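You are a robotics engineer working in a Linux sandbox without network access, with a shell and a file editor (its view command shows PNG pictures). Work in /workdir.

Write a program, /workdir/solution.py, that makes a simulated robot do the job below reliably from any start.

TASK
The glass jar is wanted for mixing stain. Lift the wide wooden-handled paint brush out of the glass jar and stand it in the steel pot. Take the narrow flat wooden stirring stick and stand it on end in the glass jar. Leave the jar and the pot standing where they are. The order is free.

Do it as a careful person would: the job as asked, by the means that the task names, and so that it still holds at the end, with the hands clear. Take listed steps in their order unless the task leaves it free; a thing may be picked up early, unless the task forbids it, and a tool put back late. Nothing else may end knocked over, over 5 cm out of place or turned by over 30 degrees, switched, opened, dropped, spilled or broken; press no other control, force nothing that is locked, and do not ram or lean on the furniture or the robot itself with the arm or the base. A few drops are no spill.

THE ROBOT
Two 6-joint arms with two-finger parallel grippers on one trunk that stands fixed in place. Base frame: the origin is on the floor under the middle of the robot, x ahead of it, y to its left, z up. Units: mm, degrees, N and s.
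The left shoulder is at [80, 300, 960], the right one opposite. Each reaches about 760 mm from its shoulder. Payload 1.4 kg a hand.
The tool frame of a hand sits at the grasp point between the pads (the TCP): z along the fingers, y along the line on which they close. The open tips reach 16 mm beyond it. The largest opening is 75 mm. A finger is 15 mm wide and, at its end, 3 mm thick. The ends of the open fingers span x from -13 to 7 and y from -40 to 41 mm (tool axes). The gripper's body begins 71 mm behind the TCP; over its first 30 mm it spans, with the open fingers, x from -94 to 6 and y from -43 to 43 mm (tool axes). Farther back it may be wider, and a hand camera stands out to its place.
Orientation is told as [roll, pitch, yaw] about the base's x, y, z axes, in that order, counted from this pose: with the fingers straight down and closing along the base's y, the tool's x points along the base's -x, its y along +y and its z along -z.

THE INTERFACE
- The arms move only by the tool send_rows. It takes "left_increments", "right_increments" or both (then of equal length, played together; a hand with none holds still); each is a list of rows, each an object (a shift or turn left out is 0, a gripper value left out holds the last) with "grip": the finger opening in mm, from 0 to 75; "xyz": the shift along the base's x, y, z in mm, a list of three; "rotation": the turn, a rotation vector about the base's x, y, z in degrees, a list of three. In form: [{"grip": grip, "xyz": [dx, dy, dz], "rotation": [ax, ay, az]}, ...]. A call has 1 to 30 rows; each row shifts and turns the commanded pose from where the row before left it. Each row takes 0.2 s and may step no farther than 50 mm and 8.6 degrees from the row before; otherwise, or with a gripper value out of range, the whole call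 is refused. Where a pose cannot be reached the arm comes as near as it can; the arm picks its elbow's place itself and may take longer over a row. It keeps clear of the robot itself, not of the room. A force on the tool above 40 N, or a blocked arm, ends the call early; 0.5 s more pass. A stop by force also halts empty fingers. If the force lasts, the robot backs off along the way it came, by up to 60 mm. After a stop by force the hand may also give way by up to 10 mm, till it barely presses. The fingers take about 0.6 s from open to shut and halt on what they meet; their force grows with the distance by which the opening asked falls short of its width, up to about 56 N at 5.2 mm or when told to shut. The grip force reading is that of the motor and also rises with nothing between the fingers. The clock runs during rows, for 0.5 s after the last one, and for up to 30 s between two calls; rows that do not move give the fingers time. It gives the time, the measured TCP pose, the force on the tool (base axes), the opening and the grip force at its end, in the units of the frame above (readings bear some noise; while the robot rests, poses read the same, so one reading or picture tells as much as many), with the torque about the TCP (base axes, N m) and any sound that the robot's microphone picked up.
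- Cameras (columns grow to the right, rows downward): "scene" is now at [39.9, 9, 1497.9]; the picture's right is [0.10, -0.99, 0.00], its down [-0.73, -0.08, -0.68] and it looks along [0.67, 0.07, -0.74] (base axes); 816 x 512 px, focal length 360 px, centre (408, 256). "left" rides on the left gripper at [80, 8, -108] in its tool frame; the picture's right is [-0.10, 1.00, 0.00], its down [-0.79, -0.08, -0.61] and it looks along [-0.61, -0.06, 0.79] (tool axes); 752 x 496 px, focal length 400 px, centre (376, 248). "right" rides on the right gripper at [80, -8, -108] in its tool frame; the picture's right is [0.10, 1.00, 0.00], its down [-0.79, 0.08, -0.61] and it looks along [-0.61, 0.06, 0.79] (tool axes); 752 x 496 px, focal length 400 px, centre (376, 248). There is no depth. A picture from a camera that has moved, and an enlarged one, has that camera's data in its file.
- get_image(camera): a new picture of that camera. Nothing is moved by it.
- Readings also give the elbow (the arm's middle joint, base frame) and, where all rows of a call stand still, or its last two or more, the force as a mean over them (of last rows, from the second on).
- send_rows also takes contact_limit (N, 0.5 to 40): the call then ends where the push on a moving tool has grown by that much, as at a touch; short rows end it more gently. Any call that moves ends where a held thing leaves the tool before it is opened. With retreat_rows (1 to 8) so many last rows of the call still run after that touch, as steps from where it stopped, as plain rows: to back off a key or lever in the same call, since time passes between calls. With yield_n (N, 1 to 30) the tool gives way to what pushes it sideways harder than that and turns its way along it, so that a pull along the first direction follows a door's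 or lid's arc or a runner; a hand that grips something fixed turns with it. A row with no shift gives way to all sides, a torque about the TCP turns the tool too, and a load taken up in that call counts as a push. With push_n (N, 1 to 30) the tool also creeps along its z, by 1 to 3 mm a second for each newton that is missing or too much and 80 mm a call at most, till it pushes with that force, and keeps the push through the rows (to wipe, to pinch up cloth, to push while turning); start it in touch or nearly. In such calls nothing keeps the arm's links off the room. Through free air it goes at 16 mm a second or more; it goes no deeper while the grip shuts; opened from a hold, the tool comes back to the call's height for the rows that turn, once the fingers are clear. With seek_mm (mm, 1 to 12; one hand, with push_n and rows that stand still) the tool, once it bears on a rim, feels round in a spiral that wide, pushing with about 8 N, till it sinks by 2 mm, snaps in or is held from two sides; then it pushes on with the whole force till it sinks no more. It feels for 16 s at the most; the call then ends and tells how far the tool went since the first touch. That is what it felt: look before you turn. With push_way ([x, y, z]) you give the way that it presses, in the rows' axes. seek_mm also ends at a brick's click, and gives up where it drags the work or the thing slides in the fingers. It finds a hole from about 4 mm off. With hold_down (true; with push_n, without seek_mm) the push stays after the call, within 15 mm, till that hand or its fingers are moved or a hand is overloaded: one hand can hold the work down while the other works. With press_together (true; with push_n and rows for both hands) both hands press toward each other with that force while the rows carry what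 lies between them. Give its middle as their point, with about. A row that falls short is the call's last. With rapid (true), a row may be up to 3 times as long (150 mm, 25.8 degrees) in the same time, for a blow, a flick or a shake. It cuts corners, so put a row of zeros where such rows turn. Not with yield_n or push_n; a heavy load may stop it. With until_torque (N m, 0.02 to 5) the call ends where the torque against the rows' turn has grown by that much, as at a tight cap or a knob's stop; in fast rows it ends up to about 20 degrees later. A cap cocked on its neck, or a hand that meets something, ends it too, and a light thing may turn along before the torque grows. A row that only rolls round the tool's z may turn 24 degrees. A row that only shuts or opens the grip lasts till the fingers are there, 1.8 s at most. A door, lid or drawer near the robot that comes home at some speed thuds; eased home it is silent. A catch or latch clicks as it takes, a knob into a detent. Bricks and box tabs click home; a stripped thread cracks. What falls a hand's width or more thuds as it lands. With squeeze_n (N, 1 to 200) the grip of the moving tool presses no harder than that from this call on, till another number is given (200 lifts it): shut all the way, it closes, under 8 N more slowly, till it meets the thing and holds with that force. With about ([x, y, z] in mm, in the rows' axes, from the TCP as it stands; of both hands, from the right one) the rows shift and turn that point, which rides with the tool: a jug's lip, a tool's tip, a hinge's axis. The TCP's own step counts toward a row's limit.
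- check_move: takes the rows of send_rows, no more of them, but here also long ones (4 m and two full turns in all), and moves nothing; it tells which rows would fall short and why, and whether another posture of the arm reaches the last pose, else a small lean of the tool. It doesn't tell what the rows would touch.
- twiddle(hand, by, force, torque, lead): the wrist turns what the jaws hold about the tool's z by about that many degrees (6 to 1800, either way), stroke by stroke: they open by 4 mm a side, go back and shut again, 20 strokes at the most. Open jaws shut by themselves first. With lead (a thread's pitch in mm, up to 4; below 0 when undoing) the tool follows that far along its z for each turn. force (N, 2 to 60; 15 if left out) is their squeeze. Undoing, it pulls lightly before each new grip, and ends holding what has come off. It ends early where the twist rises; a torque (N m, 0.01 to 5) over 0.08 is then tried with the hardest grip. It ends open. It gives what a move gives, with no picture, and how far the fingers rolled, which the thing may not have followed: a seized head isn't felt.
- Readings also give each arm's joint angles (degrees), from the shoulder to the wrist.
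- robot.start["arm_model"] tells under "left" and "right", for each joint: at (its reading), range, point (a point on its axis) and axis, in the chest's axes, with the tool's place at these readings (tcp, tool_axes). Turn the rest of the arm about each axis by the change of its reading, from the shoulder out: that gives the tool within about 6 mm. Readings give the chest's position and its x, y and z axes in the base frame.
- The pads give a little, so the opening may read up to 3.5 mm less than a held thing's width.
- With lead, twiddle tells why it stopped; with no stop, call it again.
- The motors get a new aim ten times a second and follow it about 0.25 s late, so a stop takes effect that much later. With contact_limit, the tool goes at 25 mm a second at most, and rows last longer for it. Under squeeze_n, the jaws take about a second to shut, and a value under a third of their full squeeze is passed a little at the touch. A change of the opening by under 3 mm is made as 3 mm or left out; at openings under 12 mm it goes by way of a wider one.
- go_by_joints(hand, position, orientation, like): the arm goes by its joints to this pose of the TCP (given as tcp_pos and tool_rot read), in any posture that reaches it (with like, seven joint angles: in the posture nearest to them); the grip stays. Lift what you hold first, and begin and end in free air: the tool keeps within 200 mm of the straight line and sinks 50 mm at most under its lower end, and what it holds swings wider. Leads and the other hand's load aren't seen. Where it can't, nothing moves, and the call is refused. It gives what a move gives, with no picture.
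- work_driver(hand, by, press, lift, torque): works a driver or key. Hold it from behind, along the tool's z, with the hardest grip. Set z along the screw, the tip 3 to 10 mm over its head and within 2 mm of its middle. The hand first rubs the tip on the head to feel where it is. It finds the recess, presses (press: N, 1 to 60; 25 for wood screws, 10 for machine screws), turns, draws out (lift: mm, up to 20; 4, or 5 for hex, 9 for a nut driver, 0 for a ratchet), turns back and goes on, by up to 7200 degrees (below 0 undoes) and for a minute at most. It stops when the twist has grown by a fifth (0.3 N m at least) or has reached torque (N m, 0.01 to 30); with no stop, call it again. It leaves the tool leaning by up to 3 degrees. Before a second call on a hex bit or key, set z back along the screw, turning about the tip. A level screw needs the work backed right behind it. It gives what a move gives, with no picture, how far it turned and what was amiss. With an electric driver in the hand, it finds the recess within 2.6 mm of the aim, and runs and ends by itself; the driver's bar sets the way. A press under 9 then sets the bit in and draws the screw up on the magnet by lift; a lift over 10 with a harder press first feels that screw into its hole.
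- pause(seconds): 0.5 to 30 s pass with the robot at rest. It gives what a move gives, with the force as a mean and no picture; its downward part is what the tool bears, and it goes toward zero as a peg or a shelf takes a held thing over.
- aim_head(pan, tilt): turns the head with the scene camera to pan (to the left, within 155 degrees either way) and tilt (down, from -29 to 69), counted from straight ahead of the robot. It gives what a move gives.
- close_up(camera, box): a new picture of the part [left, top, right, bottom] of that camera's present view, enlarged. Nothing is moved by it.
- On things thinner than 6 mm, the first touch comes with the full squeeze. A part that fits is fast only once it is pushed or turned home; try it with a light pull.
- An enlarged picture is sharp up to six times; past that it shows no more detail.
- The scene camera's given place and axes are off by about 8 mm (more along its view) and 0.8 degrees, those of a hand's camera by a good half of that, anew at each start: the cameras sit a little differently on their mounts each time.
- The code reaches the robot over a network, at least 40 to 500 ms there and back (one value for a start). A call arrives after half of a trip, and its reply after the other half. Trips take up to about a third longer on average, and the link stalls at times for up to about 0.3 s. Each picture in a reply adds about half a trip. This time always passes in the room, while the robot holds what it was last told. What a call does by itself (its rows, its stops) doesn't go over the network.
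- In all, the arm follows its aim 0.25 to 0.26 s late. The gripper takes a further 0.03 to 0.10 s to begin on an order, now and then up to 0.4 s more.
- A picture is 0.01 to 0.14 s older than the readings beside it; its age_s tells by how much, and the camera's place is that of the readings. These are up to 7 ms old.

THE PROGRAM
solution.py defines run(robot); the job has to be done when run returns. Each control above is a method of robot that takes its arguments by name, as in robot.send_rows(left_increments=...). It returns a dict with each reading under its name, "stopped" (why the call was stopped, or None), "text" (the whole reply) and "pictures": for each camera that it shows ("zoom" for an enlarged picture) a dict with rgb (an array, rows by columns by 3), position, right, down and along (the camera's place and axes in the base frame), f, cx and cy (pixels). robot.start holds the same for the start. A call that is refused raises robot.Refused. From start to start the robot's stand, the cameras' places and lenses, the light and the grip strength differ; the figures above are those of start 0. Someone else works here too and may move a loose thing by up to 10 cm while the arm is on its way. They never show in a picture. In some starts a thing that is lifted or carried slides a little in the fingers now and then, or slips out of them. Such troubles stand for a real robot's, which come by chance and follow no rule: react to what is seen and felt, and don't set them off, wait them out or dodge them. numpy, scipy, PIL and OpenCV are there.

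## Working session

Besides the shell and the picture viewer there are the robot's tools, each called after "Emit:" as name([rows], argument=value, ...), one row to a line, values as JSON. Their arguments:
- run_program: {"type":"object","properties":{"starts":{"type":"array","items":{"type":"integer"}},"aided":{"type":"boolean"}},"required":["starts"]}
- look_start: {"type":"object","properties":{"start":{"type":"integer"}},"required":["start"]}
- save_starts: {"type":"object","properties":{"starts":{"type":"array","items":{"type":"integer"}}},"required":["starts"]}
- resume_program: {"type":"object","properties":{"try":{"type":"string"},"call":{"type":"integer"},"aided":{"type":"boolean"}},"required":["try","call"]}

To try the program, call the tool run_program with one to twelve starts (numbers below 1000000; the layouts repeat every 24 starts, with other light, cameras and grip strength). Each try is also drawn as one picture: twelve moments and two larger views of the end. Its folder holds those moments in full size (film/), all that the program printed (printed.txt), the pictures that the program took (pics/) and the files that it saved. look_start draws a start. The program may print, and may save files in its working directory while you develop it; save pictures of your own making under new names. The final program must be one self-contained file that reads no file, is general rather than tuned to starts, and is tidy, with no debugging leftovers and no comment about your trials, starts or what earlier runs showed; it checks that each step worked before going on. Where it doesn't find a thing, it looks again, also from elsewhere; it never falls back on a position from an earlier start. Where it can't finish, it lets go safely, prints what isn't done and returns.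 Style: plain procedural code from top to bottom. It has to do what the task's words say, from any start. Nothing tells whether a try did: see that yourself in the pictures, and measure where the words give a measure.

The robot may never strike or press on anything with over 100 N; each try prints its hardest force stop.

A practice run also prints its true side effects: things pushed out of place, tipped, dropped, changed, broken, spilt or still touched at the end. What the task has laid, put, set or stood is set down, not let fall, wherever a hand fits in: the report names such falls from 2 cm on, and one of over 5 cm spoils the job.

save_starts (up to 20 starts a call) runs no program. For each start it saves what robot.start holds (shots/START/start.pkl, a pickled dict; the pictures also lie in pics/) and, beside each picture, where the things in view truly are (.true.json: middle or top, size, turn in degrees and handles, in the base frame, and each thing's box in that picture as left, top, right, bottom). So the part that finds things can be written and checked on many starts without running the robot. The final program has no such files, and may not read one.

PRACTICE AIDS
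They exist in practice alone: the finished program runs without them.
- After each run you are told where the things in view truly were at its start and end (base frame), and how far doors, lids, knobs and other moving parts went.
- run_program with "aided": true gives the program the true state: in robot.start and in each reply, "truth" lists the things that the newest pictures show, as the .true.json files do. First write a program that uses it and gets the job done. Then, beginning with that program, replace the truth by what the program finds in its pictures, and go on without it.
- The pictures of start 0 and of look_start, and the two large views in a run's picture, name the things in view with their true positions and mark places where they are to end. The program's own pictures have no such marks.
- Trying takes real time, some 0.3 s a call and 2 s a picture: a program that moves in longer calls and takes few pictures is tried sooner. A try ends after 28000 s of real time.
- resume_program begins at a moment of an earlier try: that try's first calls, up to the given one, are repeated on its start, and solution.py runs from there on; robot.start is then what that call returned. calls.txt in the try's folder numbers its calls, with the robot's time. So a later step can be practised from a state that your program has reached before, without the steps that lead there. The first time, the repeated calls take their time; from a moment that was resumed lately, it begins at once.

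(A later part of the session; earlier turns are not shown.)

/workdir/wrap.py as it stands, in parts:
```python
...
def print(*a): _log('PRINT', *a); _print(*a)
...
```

Emit:
run_program(starts=[17,13,24,25,26,27], aided=true)

```text
start 17: the program ran to its end; ended at 182 s after 124 calls; force stops 0; side effects: none; picture: runs/015_start17/film.png
truly, at the start (base frame, mm): stain brush middle [550.0, 80.0, 959.0], turned -90.0 degrees; stick pot middle [550.0, -80.0, 915.0], turned -90.0 degrees; stir stick middle [525.0, -80.0, 975.0], turned -90.0 degrees; brush jar middle [550.0, 80.0, 905.0], turned -90.0 degrees; toe kick block middle [685.0, 240.0, 869.0], turned -90.0 degrees; drawer liner panel middle [710.0, -340.0, 856.0], turned -90.0 degrees; staple gun middle [730.0, -200.0, 894.0], turned -82.0 degrees; staple gun lever middle [729.0, -200.0, 967.0], turned to -0.0 degrees (shut 0.0, open 19.0); wall cleat middle [675.0, 530.0, 869.0], turned -88.0 degrees; felted display panel middle [710.0, -40.0, 859.0], turned -92.0 degrees; shelf pin rail middle [810.0, 230.0, 859.0], turned -87.0 degrees; screw gun plug middle [780.0, -535.0, 853.0], turned 110.0 degrees
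truly, at the end (base frame, mm): stain brush middle [535.0, -91.0, 958.0], turned -54.0 degrees; stick pot middle [550.0, -80.0, 915.0], turned -90.0 degrees; stir stick middle [523.0, 98.0, 974.0], turned -120.0 degrees; brush jar middle [550.0, 81.0, 905.0], turned -89.0 degrees; nail middle [695.0, 290.0, 898.0], slid to 0.0 (shut 0.0, open 14.0); toe kick block middle [685.0, 240.0, 869.0], turned -90.0 degrees; nail middle [695.0, 190.0, 898.0], slid to 0.0 (shut 0.0, open 14.0); staple gun lever middle [729.0, -200.0, 967.0], turned to -0.0 degrees (shut 0.0, open 19.0); staple gun middle [730.0, -200.0, 894.0], turned -82.0 degrees; drawer liner panel middle [710.0, -340.0, 856.0], turned -90.0 degrees; wall cleat middle [675.0, 530.0, 869.0], turned -88.0 degrees
truly, parts that move: staple gun lever turns from 0 (shut) to 19 (open) degrees: -0 at the start, -0 to -0 on the way, -0 at the end; nail slides from 0 (shut) to 14 (open) mm: 0 at the start, 0 to 0 on the way, 0 at the end
done: [True, True]

start 13: the program ran to its end; ended at 187 s after 116 calls; force stops 0; side effects: none; picture: runs/015_start13/film.png
truly, at the start (base frame, mm): stain brush middle [550.0, 80.0, 959.0], turned -90.0 degrees; stick pot middle [550.0, -80.0, 915.0], turned -90.0 degrees; stir stick middle [525.0, -80.0, 975.0], turned -90.0 degrees; brush jar middle [550.0, 80.0, 905.0], turned -90.0 degrees; toe kick block middle [685.0, 240.0, 869.0], turned -90.0 degrees; drawer liner panel middle [710.0, -340.0, 856.0], turned -90.0 degrees; staple gun middle [730.0, -200.0, 894.0], turned -82.0 degrees; staple gun lever middle [729.0, -200.0, 967.0], turned to -0.0 degrees (shut 0.0, open 19.0); wall cleat middle [675.0, 530.0, 869.0], turned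 -88.0 degrees; felted display panel middle [710.0, -40.0, 859.0], turned -92.0 degrees; shelf pin rail middle [810.0, 230.0, 859.0], turned -87.0 degrees; screw gun plug middle [780.0, -535.0, 853.0], turned 110.0 degrees
truly, at the end (base frame, mm): stain brush middle [535.0, -91.0, 958.0], turned -62.0 degrees; stick pot middle [550.0, -80.0, 915.0], turned -90.0 degrees; stir stick middle [524.0, 98.0, 978.0], turned -122.0 degrees; brush jar middle [550.0, 80.0, 905.0], turned -90.0 degrees; nail middle [695.0, 290.0, 898.0], slid to 0.0 (shut 0.0, open 14.0); toe kick block middle [685.0, 240.0, 869.0], turned -90.0 degrees; nail middle [695.0, 190.0, 898.0], slid to 0.0 (shut 0.0, open 14.0); staple gun lever middle [729.0, -200.0, 967.0], turned to -0.0 degrees (shut 0.0, open 19.0); staple gun middle [730.0, -200.0, 894.0], turned -82.0 degrees; drawer liner panel middle [710.0, -340.0, 856.0], turned -90.0 degrees; wall cleat middle [675.0, 530.0, 869.0], turned -88.0 degrees
truly, parts that move: staple gun lever turns from 0 (shut) to 19 (open) degrees: -0 at the start, -0 to -0 on the way, -0 at the end; nail slides from 0 (shut) to 14 (open) mm: 0 at the start, 0 to 0 on the way, 0 at the end
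done: [True, True]

start 24: the program ran to its end; ended at 164 s after 115 calls; force stops 0; side effects: none; picture: runs/015_start24/film.png
truly, at the start (base frame, mm): stain brush middle [650.0, 80.0, 959.0], turned -90.0 degrees; stick pot middle [650.0, -80.0, 915.0], turned -90.0 degrees; stir stick middle [625.0, -80.0, 975.0], turned -90.0 degrees; brush jar middle [650.0, 80.0, 905.0], turned -90.0 degrees; toe kick block middle [785.0, 240.0, 869.0], turned -90.0 degrees; drawer liner panel middle [810.0, -340.0, 856.0], turned -90.0 degrees; staple gun middle [830.0, -200.0, 894.0], turned -82.0 degrees; wall cleat middle [775.0, 530.0, 869.0], turned -88.0 degrees; staple gun lever middle [829.0, -200.0, 967.0], turned to -0.0 degrees (shut 0.0, open 19.0)
truly, at the end (base frame, mm): stain brush middle [652.0, -80.0, 959.0], turned -67.0 degrees; stick pot middle [650.0, -80.0, 915.0], turned -90.0 degrees; stir stick middle [623.0, 93.0, 979.0], turned -114.0 degrees; brush jar middle [650.0, 80.0, 905.0], turned -90.0 degrees; nail middle [795.0, 290.0, 898.0], slid to 0.0 (shut 0.0, open 14.0); toe kick block middle [785.0, 240.0, 869.0], turned -90.0 degrees; nail middle [795.0, 190.0, 898.0], slid to 0.0 (shut 0.0, open 14.0)
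truly, parts that move: staple gun lever turns from 0 (shut) to 19 (open) degrees: -0 at the start, -0 to -0 on the way, -0 at the end; nail slides from 0 (shut) to 14 (open) mm: 0 at the start, 0 to 0 on the way, 0 at the end
done: [True, True]

start 25: the program ran to its end; ended at 172 s after 123 calls; force stops 0; side effects: none; picture: runs/015_start25/film.png
truly, at the start (base frame, mm): stain brush middle [550.0, 80.0, 959.0], turned -90.0 degrees; stick pot middle [550.0, -80.0, 915.0], turned -90.0 degrees; stir stick middle [525.0, -80.0, 975.0], turned -90.0 degrees; brush jar middle [550.0, 80.0, 905.0], turned -90.0 degrees; toe kick block middle [685.0, 240.0, 869.0], turned -90.0 degrees; drawer liner panel middle [710.0, -340.0, 856.0], turned -90.0 degrees; staple gun middle [730.0, -200.0, 894.0], turned -82.0 degrees; staple gun lever middle [729.0, -200.0, 967.0], turned to -0.0 degrees (shut 0.0, open 19.0); wall cleat middle [675.0, 530.0, 869.0], turned -88.0 degrees; felted display panel middle [710.0, -40.0, 859.0], turned -92.0 degrees; shelf pin rail middle [810.0, 230.0, 859.0], turned -87.0 degrees
truly, at the end (base frame, mm): stain brush middle [552.0, -80.0, 959.0], turned -66.0 degrees; stick pot middle [550.0, -80.0, 915.0], turned -90.0 degrees; stir stick middle [523.0, 97.0, 977.0], turned -119.0 degrees; brush jar middle [550.0, 80.0, 905.0], turned -89.0 degrees; nail middle [695.0, 290.0, 898.0], slid to 0.0 (shut 0.0, open 14.0); staple gun lever middle [729.0, -200.0, 967.0], turned to -0.0 degrees (shut 0.0, open 19.0); toe kick block middle [685.0, 240.0, 869.0], turned -90.0 degrees; nail middle [695.0, 190.0, 898.0], slid to 0.0 (shut 0.0, open 14.0); staple gun middle [730.0, -200.0, 894.0],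 turned -82.0 degrees; drawer liner panel middle [710.0, -340.0, 856.0], turned -90.0 degrees; wall cleat middle [675.0, 530.0, 869.0], turned -88.0 degrees; felted display panel middle [710.0, -40.0, 859.0], turned -92.0 degrees
truly, parts that move: staple gun lever turns from 0 (shut) to 19 (open) degrees: -0 at the start, -0 to -0 on the way, -0 at the end; nail slides from 0 (shut) to 14 (open) mm: 0 at the start, 0 to 0 on the way, 0 at the end; spray adhesive button slides from 0 (shut) to 3 (open) mm: -0 at the start, -0 to -0 on the way, -0 at the end
done: [True, True]

start 26: the program ran to its end; ended at 183 s after 123 calls; force stops 0; side effects: none; picture: runs/015_start26/film.png
truly, at the start (base frame, mm): stain brush middle [600.0, 130.0, 959.0], turned -90.0 degrees; stick pot middle [600.0, -30.0, 915.0], turned -90.0 degrees; stir stick middle [575.0, -30.0, 975.0], turned -90.0 degrees; brush jar middle [600.0, 130.0, 905.0], turned -90.0 degrees; toe kick block middle [735.0, 290.0, 869.0], turned -90.0 degrees; drawer liner panel middle [760.0, -290.0, 856.0], turned -90.0 degrees; staple gun middle [780.0, -150.0, 894.0], turned -82.0 degrees; staple gun lever middle [779.0, -150.0, 967.0], turned to -0.0 degrees (shut 0.0, open 19.0); wall cleat middle [725.0, 580.0, 869.0], turned -88.0 degrees
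truly, at the end (base frame, mm): stain brush middle [582.0, -33.0, 958.0], turned -74.0 degrees; stick pot middle [600.0, -30.0, 915.0], turned -90.0 degrees; stir stick middle [570.0, 135.0, 978.0], turned -102.0 degrees; brush jar middle [599.0, 130.0, 905.0], turned -90.0 degrees; nail middle [745.0, 340.0, 898.0], slid to 0.0 (shut 0.0, open 14.0); nail middle [745.0, 240.0, 898.0], slid to 0.0 (shut 0.0, open 14.0); toe kick block middle [735.0, 290.0, 869.0], turned -90.0 degrees
truly, parts that move: staple gun lever turns from 0 (shut) to 19 (open) degrees: -0 at the start, -0 to -0 on the way, -0 at the end; nail slides from 0 (shut) to 14 (open) mm: 0 at the start, 0 to 0 on the way, 0 at the end
done: [True, True]

start 27: the program ran to its end; ended at 167 s after 115 calls; force stops 0; side effects: none; picture: runs/015_start27/film.png
truly, at the start (base frame, mm): stain brush middle [600.0, 80.0, 959.0], turned -90.0 degrees; stick pot middle [600.0, -80.0, 915.0], turned -90.0 degrees; stir stick middle [575.0, -80.0, 975.0], turned -90.0 degrees; brush jar middle [600.0, 80.0, 905.0], turned -90.0 degrees; toe kick block middle [735.0, 240.0, 869.0], turned -90.0 degrees; drawer liner panel middle [760.0, -340.0, 856.0], turned -90.0 degrees; staple gun middle [780.0, -200.0, 894.0], turned -82.0 degrees; wall cleat middle [725.0, 530.0, 869.0], turned -88.0 degrees; staple gun lever middle [779.0, -200.0, 967.0], turned to -0.0 degrees (shut 0.0, open 19.0); felted display panel middle [760.0, -40.0, 859.0], turned -92.0 degrees
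truly, at the end (base frame, mm): stain brush middle [584.0, -87.0, 957.0], turned -68.0 degrees; stick pot middle [600.0, -80.0, 915.0], turned -90.0 degrees; stir stick middle [573.0, 94.0, 977.0], turned -115.0 degrees; brush jar middle [600.0, 80.0, 905.0], turned -90.0 degrees; nail middle [745.0, 290.0, 898.0], slid to 0.0 (shut 0.0, open 14.0); toe kick block middle [735.0, 240.0, 869.0], turned -90.0 degrees; nail middle [745.0, 190.0, 898.0], slid to 0.0 (shut 0.0, open 14.0); staple gun lever middle [779.0, -200.0, 967.0], turned to -0.0 degrees (shut 0.0, open 19.0); staple gun middle [780.0, -200.0, 894.0], turned -82.0 degrees; drawer liner panel middle [760.0, -340.0, 856.0], turned -90.0 degrees; wall cleat middle [725.0, 530.0, 869.0], turned -88.0 degrees
truly, parts that move: staple gun lever turns from 0 (shut) to 19 (open) degrees: -0 at the start, -0 to -0 on the way, -0 at the end; nail slides from 0 (shut) to 14 (open) mm: 0 at the start, 0 to 0 on the way, 0 at the end
done: [True, True]
```

```bash
cd /workdir && cat > brief.py <<'E'
import sys,glob,re
for d in sorted(glob.glob('runs/%s_start*'%sys.argv[1])):
    L=open(d+'/log.txt').read().split('\n')
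    holds=[re.match(r'\s+HOLD (\w)\w+ grip (\d+).* w ([\d.]+)',l) for l in L]
    h=' '.join(f"{m[1]}{m[2]}/{float(m[3]):.0f}" for m in holds if m)
    opens=[]
    for l in L:
        if l.startswith('OPEN'):
            opens.append(re.findall(r't(\d+) f(\d+)',l))
    last=[l for l in L if l.startswith('#')][-1]
    print(d[5:],h,'| open',[o[i%2] for i,o in enumerate(opens)],'| end',re.findall(r't(\d+) f(\d+)',last),'checks',sum(l.startswith('CHECK') for l in L))
    for l in L:
        if 'STOP' in l or 'REACH' in l or 'Error' in l or (l.startswith('PRINT') and 'True, True' not in l): print('    ',l[:260])
E
python3 brief.py 015; grep CHECK runs/015_start17/log.txt; sed -n '/HOVER stick/,$p' runs/015_start17/log.txt | sed 's/brush \[[^]]*\] y[-0-9]* t[0-9]* f[0-9]*//' | cut -c1-150
```

```text
015_start13 s195/22 s197/22 s197/22 b151/22 b181/16 b182/16 b182/16 b181/16 s199/22 s199/22 | open [('4', '854'), ('7', '854')] | end [('10', '853'), ('10', '854')] checks 2
015_start17 s195/22 s196/22 s195/22 b152/22 b151/22 b151/22 b150/22 s194/22 s192/22 | open [('4', '854'), ('10', '854')] | end [('12', '853'), ('17', '854')] checks 2
015_start24 s196/22 s198/22 s197/22 b153/21 b152/21 b153/21 s199/22 s200/22 | open [('1', '854'), ('6', '854')] | end [('0', '854'), ('8', '854')] checks 2
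015_start25 s195/22 s194/22 s194/22 b150/22 b150/22 b150/22 b149/22 s197/22 s197/22 | open [('3', '854'), ('7', '854')] | end [('0', '854'), ('12', '854')] checks 2
015_start26 s194/22 s197/22 s196/22 b152/20 b153/21 b152/21 b153/21 s198/22 s199/22 | open [('5', '854'), ('7', '854')] | end [('11', '853'), ('8', '854')] checks 2
015_start27 s194/22 s194/21 s193/21 b153/21 b152/21 b152/21 s194/21 s192/21 | open [('2', '854'), ('8', '854')] | end [('12', '853'), ('11', '854')] checks 2
CHECK advance>fetch>choose_grasp>can_reach every row is in reach
CHECK advance>fetch>choose_grasp>can_reach every row is in reach
HOVER stick est foot-base [-2, -2, 164] est mid-base [-1, -3, 289] |   stick [548, 81, 1135] y-111 t2 f1010 [550, 80] [550, -80]
#99 149.3 advance>put>lower>carry l [558, 84, 1193] F[4, -3, 2] w22.0 |  stick [549, 83, 1121] y-111 t3 f995 [550, 80] [550, -80] 
#100 150.6 advance>put>lower>carry l [558, 85, 1180] F[3, -2, 2] w22.0 |  stick [550, 84, 1108] y-111 t3 f983 [550, 80] [550, -80] 
#101 152.1 advance>put>lower>carry l [557, 84, 1168] F[2, -1, 2] w22.0 |  stick [548, 84, 1095] y-111 t3 f970 [550, 80] [550, -80] 
#102 153.4 advance>put>lower>carry l [556, 84, 1158] F[3, -2, 3] w22.0 |  stick [548, 85, 1086] y-111 t3 f961 [550, 80] [550, -80] 
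#103 154.8 advance>put>lower>carry l [556, 86, 1147] F[0, 0, 2] w22.0 |  stick [548, 86, 1075] y-111 t4 f950 [550, 80] [550, -80] 
#104 156.3 advance>put>lower>carry l [560, 83, 1134] F[-2, 1, 2] w22.0 |  stick [551, 84, 1063] y-111 t3 f938 [550, 80] [550, -80] 
#105 157.8 advance>put>lower>carry l [554, 86, 1112] F[2, -1, 1] w22.0 |  stick [546, 87, 1040] y-111 t2 f915 [550, 80] [550, -80] 
#106 159.5 advance>put>lower>carry l [540, 93, 1096] F[4, -2, 0] w22.0 |  stick [534, 92, 1024] y-111 t5 f899 [550, 80] [550, -80] 
#107 161.0 advance>put>lower>carry l [528, 97, 1083] F[4, -2, 0] w22.0 |  stick [526, 96, 1011] y-111 t8 f886 [550, 80] [550, -80] 
#108 162.3 advance>put>lower>carry l [527, 98, 1079] F[0, 0, 2] w22.0 |  stick [525, 96, 1007] y-111 t9 f883 [550, 80] [550, -80] 
#109 163.8 advance>put>lower>carry l [527, 97, 1065] F[0, 0, 2] w22.0 |  stick [525, 96, 994] y-111 t8 f869 [550, 80] [550, -80] 
#110 165.1 advance>put>lower l [528, 98, 1060] F[1, -1, 2] w22.0 |  stick [526, 96, 989] y-111 t8 f864 [550, 80] [550, -80] 
#111 166.2 advance>put>lower l [528, 99, 1055] F[4, -2, 0] w22.0 |  stick [525, 96, 983] y-111 t8 f858 [550, 80] [550, -80] 
#112 167.3 advance>put>lower l [528, 98, 1052] F[1, 0, 2] w22.0 |  stick [525, 96, 980] y-111 t8 f856 [550, 80] [550, -80] 
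#113 168.3 advance>put>lower l [528, 98, 1051] F[1, 0, 2] w22.0 |  stick [525, 96, 979] y-111 t8 f855 [550, 81] [550, -80] 
#114 169.4 advance>put>lower l [528, 98, 1049] F[0, 0, 2] w22.0 |  stick [526, 96, 978] y-111 t9 f854 [550, 81] [550, -80] 
#115 170.5 advance>put>lower l [528, 98, 1049] F[-1, 0, 3] w22.0 |  stick [527, 95, 978] y-111 t10 f854 [550, 81] [550, -80] 
#116 171.6 advance>put>lower l [528, 99, 1049] F[-3, 0, -1] w22.0 |  stick [527, 95, 978] y-111 t10 f854 [550, 81] [550, -80] 
OPEN left |   stick [527, 95, 978] y-111 t10 f854 [550, 81] [550, -80]
#117 172.7 advance>put>let_go>let_go>set_grip l [528, 98, 1049] F[0, 0, -1] w22.3 |  stick [527, 95, 978] y-111 t10 f854 [550, 81] [550, -80] 
#118 173.8 advance>put>let_go>let_go>set_grip l [528, 98, 1049] F[0, -2, -2] w22.7 |  stick [527, 95, 978] y-111 t10 f854 [550, 81] [550, -80] 
#119 174.9 advance>put>let_go>let_go>set_grip l [528, 99, 1046] F[0, 0, -2] w25.6 |  stick [523, 98, 974] y-120 t17 f854 [550, 81] [550, -80] 
#120 176.4 advance>put>let_go>let_go>set_grip l [528, 99, 1046] F[1, 0, -2] w74.9 |  stick [523, 98, 974] y-120 t17 f854 [550, 81] [550, -80] 
#121 178.3 advance>rest l [466, 126, 1067] F[2, -2, 0] w74.9 |  stick [523, 98, 974] y-120 t17 f854 [550, 81] [550, -80] 
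#122 179.9 advance>rest l [391, 130, 1077] F[2, 0, -4] w74.9 |  stick [523, 98, 974] y-120 t17 f854 [550, 81] [550, -80] 
#123 182.0 advance>rest l [400, 298, 1083] F[-2, -2, -2] w74.9 |  stick [523, 98, 974] y-120 t17 f854 [550, 81] [550, -80] 
   fit37 pic33 advance>locate>look_into>look_at_vessel>fit_vessel [1.1, 0.5, 0.0] 0.73 (0.1s)
   fit38 pic33 advance>locate>look_into>fit_standing>fit_thing [3.7, -1.0, -25.3, 15.1, -32.8] 0.58 (1.3s)
PRINT done: [True, True]
```

```bash
cd /workdir && grep -A7 "HOLD brush grip 151" runs/015_start13/log.txt | cut -c1-210 | sed 's/stick \[[^]]*\] y[-0-9]* t[0-9]* f[0-9]*//'; grep -A5 "HOLD brush grip 154" runs/010_start1/log.txt | cut -c1-210| sed 's/stick \[[^]]*\] y[-0-9]* t[0-9]* f[0-9]*//'
```

```text
   HOLD brush grip 151 at [0, 0, -9] axis [1, 0] w 21.5 footz 854 |  brush [550, 80, 959] y-90 t1 f854  [550, 80] [550, -80]
#46 84.2 advance>fetch>lift_clear>carry r [520, 62, 1153] F[3, 3, 0] w15.8 | brush [521, 70, 1067] y-53 t11 f962  [550, 80] [550, -80] 
#47 85.6 advance>fetch>lift_clear>carry r [514, 59, 1166] F[0, 1, -1] w15.8 | brush [516, 69, 1080] y-52 t13 f975  [550, 80] [550, -80] 
   fit20 pic21 advance>fetch>lift_clear>look_at_hold>look_at_hold>fit_held>fit_near>fit_thing [29.9, 0.5, 0.1, 0.5, 2.9, 1.4] 0.85 (0.7s)
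   fit21 pic21 advance>fetch>lift_clear>look_at_hold>look_at_hold>fit_held>fit_near>fit_thing [25.5, -2.8, 3.4, 2.5, 5.3, 0.6] 0.46 (0.7s)
   HOLD brush grip 181 at [0, 0, -7] axis [-1, 3] w 15.8 footz 978 |  brush [516, 69, 1080] y-52 t13 f975  [550, 80] [550, -80]
#49 89.2 advance>fetch>lift_clear>carry r [508, 53, 1189] F[3, 2, -2] w15.8 | brush [513, 64, 1103] y-52 t15 f999  [550, 80] [550, -80] 
   fit22 pic22 advance>fetch>lift_clear>look_at_hold>look_at_hold>fit_held>fit_near>fit_thing [0.6, -0.0, -0.3, 0.0, -0.3, 0.1] 0.86 (0.6s)
   HOLD brush grip 154 at [0, 0, -11] axis [0, 1] w 20.5 footz 854 |  brush [550, 80, 959] y-90 t1 f854  [550, 80] [550, -80]
#45 73.7 lift_clear>carry r [528, 55, 1151] F[0, 2, 0] w17.6 | brush [531, 57, 1061] y-50 t9 f955  [550, 80] [550, -80] 
#46 75.4 lift_clear>carry r [527, 54, 1173] F[3, 3, -3] w17.6 | brush [531, 59, 1082] y-50 t11 f976  [550, 80] [550, -80] 
   fit19 pic20 lift_clear>look_at_hold>look_at_hold>fit_held>fit_near>fit_thing [13.2, 0.3, 0.4, -0.7, 3.6, 1.3] 0.69 (0.8s)
   HOLD brush grip 167 at [0, 0, -10] axis [-1, 5] w 17.6 footz 992 |  brush [531, 59, 1082] y-50 t11 f976  [550, 80] [550, -80]
#48 77.8 lift_clear>carry r [516, 48, 1195] F[4, 3, 0] w17.6 | brush [528, 55, 1105] y-50 t16 f1001  [550, 80] [550, -80] 
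```

Emit:
run_program(starts=[28,29,30,31,32,33,34,35,36,37,38,39], aided=true)

```text
start 28: the program ran to its end; ended at 203 s after 148 calls; force stops 0; side effects: none; picture: runs/016_start28/film.png
truly, at the start (base frame, mm): stain brush middle [650.0, 80.0, 959.0], turned -90.0 degrees; stick pot middle [650.0, -80.0, 915.0], turned -90.0 degrees; stir stick middle [625.0, -80.0, 975.0], turned -90.0 degrees; brush jar middle [650.0, 80.0, 905.0], turned -90.0 degrees; toe kick block middle [785.0, 240.0, 869.0], turned -90.0 degrees; drawer liner panel middle [810.0, -340.0, 856.0], turned -90.0 degrees; staple gun middle [830.0, -200.0, 894.0], turned -82.0 degrees; wall cleat middle [775.0, 530.0, 869.0], turned -88.0 degrees
truly, at the end (base frame, mm): stain brush middle [631.0, -81.0, 958.0], turned -77.0 degrees; stick pot middle [650.0, -80.0, 915.0], turned -90.0 degrees; stir stick middle [623.0, 92.0, 978.0], turned -113.0 degrees; brush jar middle [650.0, 80.0, 905.0], turned -90.0 degrees; nail middle [795.0, 290.0, 898.0], slid to 0.0 (shut 0.0, open 14.0); toe kick block middle [785.0, 240.0, 869.0], turned -90.0 degrees; nail middle [795.0, 190.0, 898.0], slid to 0.0 (shut 0.0, open 14.0)
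truly, parts that move: staple gun lever turns from 0 (shut) to 19 (open) degrees: -0 at the start, -0 to -0 on the way, -0 at the end; nail slides from 0 (shut) to 14 (open) mm: 0 at the start, 0 to 0 on the way, 0 at the end
setback: stopped in row 14 (right hand): the held thing left the tool; the commanded pose is now the measured one
done: [True, True]

start 29: the program ran to its end; ended at 171 s after 117 calls; force stops 0; side effects: none; picture: runs/016_start29/film.png
truly, at the start (base frame, mm): stain brush middle [550.0, 80.0, 959.0], turned -90.0 degrees; stick pot middle [550.0, -80.0, 915.0], turned -90.0 degrees; stir stick middle [525.0, -80.0, 975.0], turned -90.0 degrees; brush jar middle [550.0, 80.0, 905.0], turned -90.0 degrees; toe kick block middle [685.0, 240.0, 869.0], turned -90.0 degrees; drawer liner panel middle [710.0, -340.0, 856.0], turned -90.0 degrees; staple gun middle [730.0, -200.0, 894.0], turned -82.0 degrees; staple gun lever middle [729.0, -200.0, 967.0], turned to -0.0 degrees (shut 0.0, open 19.0); wall cleat middle [675.0, 530.0, 869.0], turned -88.0 degrees; felted display panel middle [710.0, -40.0, 859.0], turned -92.0 degrees; shelf pin rail middle [810.0, 230.0, 859.0], turned -87.0 degrees
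truly, at the end (base frame, mm): stain brush middle [552.0, -79.0, 959.0], turned -68.0 degrees; stick pot middle [550.0, -80.0, 915.0], turned -90.0 degrees; stir stick middle [523.0, 96.0, 977.0], turned -118.0 degrees; brush jar middle [550.0, 81.0, 905.0], turned -89.0 degrees; nail middle [695.0, 290.0, 898.0], slid to 0.0 (shut 0.0, open 14.0); toe kick block middle [685.0, 240.0, 869.0], turned -90.0 degrees; nail middle [695.0, 190.0, 898.0], slid to 0.0 (shut 0.0, open 14.0); staple gun lever middle [729.0, -200.0, 967.0], turned to -0.0 degrees (shut 0.0, open 19.0); staple gun middle [730.0, -200.0, 894.0], turned -82.0 degrees; drawer liner panel middle [710.0, -340.0, 856.0], turned -90.0 degrees; wall cleat middle [675.0, 530.0, 869.0], turned -88.0 degrees
truly, parts that move: staple gun lever turns from 0 (shut) to 19 (open) degrees: -0 at the start, -0 to -0 on the way, -0 at the end; nail slides from 0 (shut) to 14 (open) mm: 0 at the start, 0 to 0 on the way, 0 at the end
done: [True, True]

start 30: the program ran to its end; ended at 170 s after 119 calls; force stops 0; side effects: none; picture: runs/016_start30/film.png
truly, at the start (base frame, mm): stain brush middle [600.0, 130.0, 959.0], turned -90.0 degrees; stick pot middle [600.0, -30.0, 915.0], turned -90.0 degrees; stir stick middle [575.0, -30.0, 975.0], turned -90.0 degrees; brush jar middle [600.0, 130.0, 905.0], turned -90.0 degrees; toe kick block middle [735.0, 290.0, 869.0], turned -90.0 degrees; drawer liner panel middle [760.0, -290.0, 856.0], turned -90.0 degrees; staple gun middle [780.0, -150.0, 894.0], turned -82.0 degrees; staple gun lever middle [779.0, -150.0, 967.0], turned to -0.0 degrees (shut 0.0, open 19.0); wall cleat middle [725.0, 580.0, 869.0], turned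 -88.0 degrees
truly, at the end (base frame, mm): stain brush middle [616.0, -20.0, 958.0], turned -60.0 degrees; stick pot middle [600.0, -30.0, 915.0], turned -89.0 degrees; stir stick middle [570.0, 138.0, 975.0], turned -106.0 degrees; brush jar middle [600.0, 130.0, 905.0], turned -90.0 degrees; nail middle [745.0, 340.0, 898.0], slid to 0.0 (shut 0.0, open 14.0); nail middle [745.0, 240.0, 898.0], slid to 0.0 (shut 0.0, open 14.0); toe kick block middle [735.0, 290.0, 869.0], turned -90.0 degrees; staple gun lever middle [779.0, -150.0, 967.0], turned to -0.0 degrees (shut 0.0, open 19.0); drawer liner panel middle [760.0, -290.0, 856.0], turned -90.0 degrees; staple gun middle [780.0, -150.0, 894.0], turned -82.0 degrees
truly, parts that move: staple gun lever turns from 0 (shut) to 19 (open) degrees: -0 at the start, -0 to -0 on the way, -0 at the end; nail slides from 0 (shut) to 14 (open) mm: 0 at the start, 0 to 0 on the way, 0 at the end
done: [True, True]

start 31: the program ran to its end; ended at 177 s after 111 calls; force stops 0; side effects: none; picture: runs/016_start31/film.png
truly, at the start (base frame, mm): stain brush middle [600.0, 80.0, 959.0], turned -90.0 degrees; stick pot middle [600.0, -80.0, 915.0], turned -90.0 degrees; stir stick middle [575.0, -80.0, 975.0], turned -90.0 degrees; brush jar middle [600.0, 80.0, 905.0], turned -90.0 degrees; toe kick block middle [735.0, 240.0, 869.0], turned -90.0 degrees; drawer liner panel middle [760.0, -340.0, 856.0], turned -90.0 degrees; staple gun middle [780.0, -200.0, 894.0], turned -82.0 degrees; staple gun lever middle [779.0, -200.0, 967.0], turned to -0.0 degrees (shut 0.0, open 19.0); wall cleat middle [725.0, 530.0, 869.0], turned -88.0 degrees; felted display panel middle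 [760.0, -40.0, 859.0], turned -92.0 degrees
truly, at the end (base frame, mm): stain brush middle [601.0, -76.0, 959.0], turned -68.0 degrees; stick pot middle [600.0, -80.0, 915.0], turned -90.0 degrees; stir stick middle [573.0, 94.0, 978.0], turned -115.0 degrees; brush jar middle [600.0, 80.0, 905.0], turned -90.0 degrees; nail middle [745.0, 290.0, 898.0], slid to 0.0 (shut 0.0, open 14.0); toe kick block middle [735.0, 240.0, 869.0], turned -90.0 degrees; nail middle [745.0, 190.0, 898.0], slid to 0.0 (shut 0.0, open 14.0); staple gun lever middle [779.0, -200.0, 967.0], turned to -0.0 degrees (shut 0.0, open 19.0); staple gun middle [780.0, -200.0, 894.0], turned -82.0 degrees; drawer liner panel middle [760.0, -340.0, 856.0], turned -90.0 degrees; wall cleat middle [725.0, 530.0, 869.0], turned -88.0 degrees
truly, parts that move: staple gun lever turns from 0 (shut) to 19 (open) degrees: -0 at the start, -0 to -0 on the way, -0 at the end; nail slides from 0 (shut) to 14 (open) mm: 0 at the start, 0 to 0 on the way, 0 at the end
done: [True, True]

start 32: the program ran to its end; ended at 199 s after 116 calls; force stops 0; side effects: none; picture: runs/016_start32/film.png
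truly, at the start (base frame, mm): stain brush middle [650.0, 80.0, 959.0], turned -90.0 degrees; stick pot middle [650.0, -80.0, 915.0], turned -90.0 degrees; stir stick middle [625.0, -80.0, 975.0], turned -90.0 degrees; brush jar middle [650.0, 80.0, 905.0], turned -90.0 degrees; toe kick block middle [785.0, 240.0, 869.0], turned -90.0 degrees; drawer liner panel middle [810.0, -340.0, 856.0], turned -90.0 degrees; staple gun middle [830.0, -200.0, 894.0], turned -82.0 degrees; wall cleat middle [775.0, 530.0, 869.0], turned -88.0 degrees
truly, at the end (base frame, mm): stain brush middle [652.0, -75.0, 959.0], turned -67.0 degrees; stick pot middle [650.0, -80.0, 915.0], turned -90.0 degrees; stir stick middle [621.0, 89.0, 978.0], turned -107.0 degrees; brush jar middle [650.0, 80.0, 905.0], turned -89.0 degrees; nail middle [795.0, 290.0, 898.0], slid to 0.0 (shut 0.0, open 14.0); staple gun lever middle [829.0, -200.0, 967.0], turned to -0.0 degrees (shut 0.0, open 19.0)
truly, parts that move: staple gun lever turns from 0 (shut) to 19 (open) degrees: -0 at the start, -0 to -0 on the way, -0 at the end; nail slides from 0 (shut) to 14 (open) mm: 0 at the start, 0 to 0 on the way, 0 at the end
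done: [True, True]

start 33: the program ran to its end; ended at 177 s after 112 calls; force stops 0; side effects: none; picture: runs/016_start33/film.png
truly, at the start (base frame, mm): stain brush middle [550.0, 80.0, 959.0], turned -90.0 degrees; stick pot middle [550.0, -80.0, 915.0], turned -90.0 degrees; stir stick middle [525.0, -80.0, 975.0], turned -90.0 degrees; brush jar middle [550.0, 80.0, 905.0], turned -90.0 degrees; toe kick block middle [685.0, 240.0, 869.0], turned -90.0 degrees; drawer liner panel middle [710.0, -340.0, 856.0], turned -90.0 degrees; staple gun middle [730.0, -200.0, 894.0], turned -82.0 degrees; staple gun lever middle [729.0, -200.0, 967.0], turned to -0.0 degrees (shut 0.0, open 19.0); wall cleat middle [675.0, 530.0, 869.0], turned -88.0 degrees; felted display panel middle [710.0, -40.0, 859.0], turned -92.0 degrees; shelf pin rail middle [810.0, 230.0, 859.0], turned -87.0 degrees; screw gun plug middle [780.0, -535.0, 853.0], turned 110.0 degrees
truly, at the end (base frame, mm): stain brush middle [552.0, -80.0, 959.0], turned -62.0 degrees; stick pot middle [550.0, -80.0, 915.0], turned -90.0 degrees; stir stick middle [523.0, 93.0, 978.0], turned -114.0 degrees; brush jar middle [550.0, 80.0, 905.0], turned -90.0 degrees; nail middle [695.0, 290.0, 898.0], slid to 0.0 (shut 0.0, open 14.0); toe kick block middle [685.0, 240.0, 869.0], turned -90.0 degrees; nail middle [695.0, 190.0, 898.0], slid to 0.0 (shut 0.0, open 14.0); staple gun lever middle [729.0, -200.0, 967.0], turned to -0.0 degrees (shut 0.0, open 19.0); staple gun middle [730.0, -200.0, 894.0], turned -82.0 degrees; drawer liner panel middle [710.0, -340.0, 856.0], turned -90.0 degrees; wall cleat middle [675.0, 530.0, 869.0], turned -88.0 degrees
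truly, parts that move: staple gun lever turns from 0 (shut) to 19 (open) degrees: -0 at the start, -0 to -0 on the way, -0 at the end; nail slides from 0 (shut) to 14 (open) mm: 0 at the start, 0 to 0 on the way, 0 at the end
done: [True, True]

start 34: the program ran to its end; ended at 162 s after 118 calls; force stops 0; side effects: none; picture: runs/016_start34/film.png
truly, at the start (base frame, mm): stain brush middle [600.0, 130.0, 959.0], turned -90.0 degrees; stick pot middle [600.0, -30.0, 915.0], turned -90.0 degrees; stir stick middle [575.0, -30.0, 975.0], turned -90.0 degrees; brush jar middle [600.0, 130.0, 905.0], turned -90.0 degrees; toe kick block middle [735.0, 290.0, 869.0], turned -90.0 degrees; drawer liner panel middle [760.0, -290.0, 856.0], turned -90.0 degrees; staple gun middle [780.0, -150.0, 894.0], turned -82.0 degrees; staple gun lever middle [779.0, -150.0, 967.0], turned to -0.0 degrees (shut 0.0, open 19.0); wall cleat middle [725.0, 580.0, 869.0], turned -88.0 degrees
truly, at the end (base frame, mm): stain brush middle [602.0, -24.0, 959.0], turned -61.0 degrees; stick pot middle [600.0, -30.0, 915.0], turned -90.0 degrees; stir stick middle [571.0, 138.0, 967.0], turned -106.0 degrees; brush jar middle [600.0, 130.0, 905.0], turned -90.0 degrees; nail middle [745.0, 340.0, 898.0], slid to 0.0 (shut 0.0, open 14.0); nail middle [745.0, 240.0, 898.0], slid to 0.0 (shut 0.0, open 14.0); toe kick block middle [735.0, 290.0, 869.0], turned -90.0 degrees; staple gun lever middle [779.0, -150.0, 967.0], turned to -0.0 degrees (shut 0.0, open 19.0); drawer liner panel middle [760.0, -290.0, 856.0], turned -90.0 degrees; staple gun middle [780.0, -150.0, 894.0], turned -82.0 degrees
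truly, parts that move: staple gun lever turns from 0 (shut) to 19 (open) degrees: -0 at the start, -0 to -0 on the way, -0 at the end; nail slides from 0 (shut) to 14 (open) mm: 0 at the start, 0 to 0 on the way, 0 at the end
done: [True, True]

start 35: the program ran to its end; ended at 167 s after 115 calls; force stops 0; side effects: none; picture: runs/016_start35/film.png
truly, at the start (base frame, mm): stain brush middle [600.0, 80.0, 959.0], turned -90.0 degrees; stick pot middle [600.0, -80.0, 915.0], turned -90.0 degrees; stir stick middle [575.0, -80.0, 975.0], turned -90.0 degrees; brush jar middle [600.0, 80.0, 905.0], turned -90.0 degrees; toe kick block middle [735.0, 240.0, 869.0], turned -90.0 degrees; drawer liner panel middle [760.0, -340.0, 856.0], turned -90.0 degrees; staple gun middle [780.0, -200.0, 894.0], turned -82.0 degrees; wall cleat middle [725.0, 530.0, 869.0], turned -88.0 degrees; staple gun lever middle [779.0, -200.0, 967.0], turned to -0.0 degrees (shut 0.0, open 19.0)
truly, at the end (base frame, mm): stain brush middle [581.0, -82.0, 958.0], turned -76.0 degrees; stick pot middle [600.0, -80.0, 915.0], turned -90.0 degrees; stir stick middle [572.0, 90.0, 978.0], turned -110.0 degrees; brush jar middle [600.0, 80.0, 905.0], turned -90.0 degrees; nail middle [745.0, 290.0, 898.0], slid to 0.0 (shut 0.0, open 14.0); toe kick block middle [735.0, 240.0, 869.0], turned -90.0 degrees; nail middle [745.0, 190.0, 898.0], slid to 0.0 (shut 0.0, open 14.0); staple gun lever middle [779.0, -200.0, 967.0], turned to -0.0 degrees (shut 0.0, open 19.0); staple gun middle [780.0, -200.0, 894.0], turned -82.0 degrees; drawer liner panel middle [760.0, -340.0, 856.0], turned -90.0 degrees
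truly, parts that move: staple gun lever turns from 0 (shut) to 19 (open) degrees: -0 at the start, -0 to -0 on the way, -0 at the end; nail slides from 0 (shut) to 14 (open) mm: 0 at the start, 0 to 0 on the way, 0 at the end
done: [True, True]

start 36: the program ran to its end; ended at 185 s after 121 calls; force stops 0; side effects: none; picture: runs/016_start36/film.png
truly, at the start (base frame, mm): stain brush middle [650.0, 80.0, 959.0], turned -90.0 degrees; stick pot middle [650.0, -80.0, 915.0], turned -90.0 degrees; stir stick middle [625.0, -80.0, 975.0], turned -90.0 degrees; brush jar middle [650.0, 80.0, 905.0], turned -90.0 degrees; toe kick block middle [785.0, 240.0, 869.0], turned -90.0 degrees; drawer liner panel middle [810.0, -340.0, 856.0], turned -90.0 degrees; staple gun middle [830.0, -200.0, 894.0], turned -82.0 degrees; wall cleat middle [775.0, 530.0, 869.0], turned -88.0 degrees
truly, at the end (base frame, mm): stain brush middle [655.0, -78.0, 959.0], turned -66.0 degrees; stick pot middle [650.0, -80.0, 915.0], turned -90.0 degrees; stir stick middle [621.0, 88.0, 978.0], turned -106.0 degrees; brush jar middle [650.0, 80.0, 905.0], turned -90.0 degrees
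truly, parts that move: staple gun lever turns from 0 (shut) to 19 (open) degrees: -0 at the start, -0 to -0 on the way, -0 at the end; nail slides from 0 (shut) to 14 (open) mm: 0 at the start, 0 to 0 on the way, 0 at the end
done: [True, True]

start 37: the program ran to its end; ended at 193 s after 116 calls; force stops 0; side effects: none; picture: runs/016_start37/film.png
truly, at the start (base frame, mm): stain brush middle [550.0, 80.0, 959.0], turned -90.0 degrees; stick pot middle [550.0, -80.0, 915.0], turned -90.0 degrees; stir stick middle [525.0, -80.0, 975.0], turned -90.0 degrees; brush jar middle [550.0, 80.0, 905.0], turned -90.0 degrees; toe kick block middle [685.0, 240.0, 869.0], turned -90.0 degrees; drawer liner panel middle [710.0, -340.0, 856.0], turned -90.0 degrees; staple gun middle [730.0, -200.0, 894.0], turned -82.0 degrees; staple gun lever middle [729.0, -200.0, 967.0], turned to -0.0 degrees (shut 0.0, open 19.0); wall cleat middle [675.0, 530.0, 869.0], turned -88.0 degrees; felted display panel middle [710.0, -40.0, 859.0], turned -92.0 degrees; shelf pin rail middle [810.0, 230.0, 859.0], turned -87.0 degrees
truly, at the end (base frame, mm): stain brush middle [533.0, -82.0, 958.0], turned -72.0 degrees; stick pot middle [550.0, -80.0, 915.0], turned -90.0 degrees; stir stick middle [524.0, 95.0, 979.0], turned -116.0 degrees; brush jar middle [550.0, 80.0, 905.0], turned -89.0 degrees; nail middle [695.0, 290.0, 898.0], slid to 0.0 (shut 0.0, open 14.0); toe kick block middle [685.0, 240.0, 869.0], turned -90.0 degrees; nail middle [695.0, 190.0, 898.0], slid to 0.0 (shut 0.0, open 14.0); staple gun lever middle [729.0, -200.0, 967.0], turned to -0.0 degrees (shut 0.0, open 19.0); staple gun middle [730.0, -200.0, 894.0],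 turned -82.0 degrees; drawer liner panel middle [710.0, -340.0, 856.0], turned -90.0 degrees; wall cleat middle [675.0, 530.0, 869.0], turned -88.0 degrees
truly, parts that move: staple gun lever turns from 0 (shut) to 19 (open) degrees: -0 at the start, -0 to -0 on the way, -0 at the end; nail slides from 0 (shut) to 14 (open) mm: 0 at the start, 0 to 0 on the way, 0 at the end
done: [True, True]

start 38: the program ran to its end; ended at 158 s after 114 calls; force stops 0; side effects: none; picture: runs/016_start38/film.png
truly, at the start (base frame, mm): stain brush middle [600.0, 130.0, 959.0], turned -90.0 degrees; stick pot middle [600.0, -30.0, 915.0], turned -90.0 degrees; stir stick middle [575.0, -30.0, 975.0], turned -90.0 degrees; brush jar middle [600.0, 130.0, 905.0], turned -90.0 degrees; toe kick block middle [735.0, 290.0, 869.0], turned -90.0 degrees; drawer liner panel middle [760.0, -290.0, 856.0], turned -90.0 degrees; staple gun middle [780.0, -150.0, 894.0], turned -82.0 degrees; staple gun lever middle [779.0, -150.0, 967.0], turned to -0.0 degrees (shut 0.0, open 19.0); wall cleat middle [725.0, 580.0, 869.0], turned -88.0 degrees
truly, at the end (base frame, mm): stain brush middle [603.0, -28.0, 959.0], turned -61.0 degrees; stick pot middle [600.0, -30.0, 915.0], turned -90.0 degrees; stir stick middle [571.0, 137.0, 978.0], turned -105.0 degrees; brush jar middle [600.0, 130.0, 905.0], turned -90.0 degrees; nail middle [745.0, 340.0, 898.0], slid to 0.0 (shut 0.0, open 14.0); nail middle [745.0, 240.0, 898.0], slid to 0.0 (shut 0.0, open 14.0); toe kick block middle [735.0, 290.0, 869.0], turned -90.0 degrees; drawer liner panel middle [760.0, -290.0, 856.0], turned -90.0 degrees; staple gun lever middle [779.0, -150.0, 967.0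], turned to -0.0 degrees (shut 0.0, open 19.0); staple gun middle [780.0, -150.0, 894.0], turned -82.0 degrees
truly, parts that move: staple gun lever turns from 0 (shut) to 19 (open) degrees: -0 at the start, -0 to -0 on the way, -0 at the end; nail slides from 0 (shut) to 14 (open) mm: 0 at the start, 0 to 0 on the way, 0 at the end
done: [True, True]

start 39: the program ran to its end; ended at 165 s after 125 calls; force stops 0; side effects: none; picture: runs/016_start39/film.png
truly, at the start (base frame, mm): stain brush middle [600.0, 80.0, 959.0], turned -90.0 degrees; stick pot middle [600.0, -80.0, 915.0], turned -90.0 degrees; stir stick middle [575.0, -80.0, 975.0], turned -90.0 degrees; brush jar middle [600.0, 80.0, 905.0], turned -90.0 degrees; toe kick block middle [735.0, 240.0, 869.0], turned -90.0 degrees; drawer liner panel middle [760.0, -340.0, 856.0], turned -90.0 degrees; staple gun middle [780.0, -200.0, 894.0], turned -82.0 degrees; staple gun lever middle [779.0, -200.0, 967.0], turned to -0.0 degrees (shut 0.0, open 19.0); wall cleat middle [725.0, 530.0, 869.0], turned -88.0 degrees; felted display panel middle [760.0, -40.0, 859.0], turned -92.0 degrees
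truly, at the end (base frame, mm): stain brush middle [603.0, -79.0, 959.0], turned -67.0 degrees; stick pot middle [600.0, -80.0, 915.0], turned -90.0 degrees; stir stick middle [572.0, 95.0, 977.0], turned -115.0 degrees; brush jar middle [600.0, 80.0, 905.0], turned -89.0 degrees; nail middle [745.0, 290.0, 898.0], slid to 0.0 (shut 0.0, open 14.0); toe kick block middle [735.0, 240.0, 869.0], turned -90.0 degrees; nail middle [745.0, 190.0, 898.0], slid to 0.0 (shut 0.0, open 14.0); staple gun lever middle [779.0, -200.0, 967.0], turned to -0.0 degrees (shut 0.0, open 19.0); staple gun middle [780.0, -200.0, 894.0], turned -82.0 degrees; drawer liner panel middle [760.0, -340.0, 856.0], turned -90.0 degrees; wall cleat middle [725.0, 530.0, 869.0], turned -88.0 degrees
truly, parts that move: staple gun lever turns from 0 (shut) to 19 (open) degrees: -0 at the start, -0 to -0 on the way, -0 at the end; nail slides from 0 (shut) to 14 (open) mm: 0 at the start, 0 to 0 on the way, 0 at the end
done: [True, True]
```

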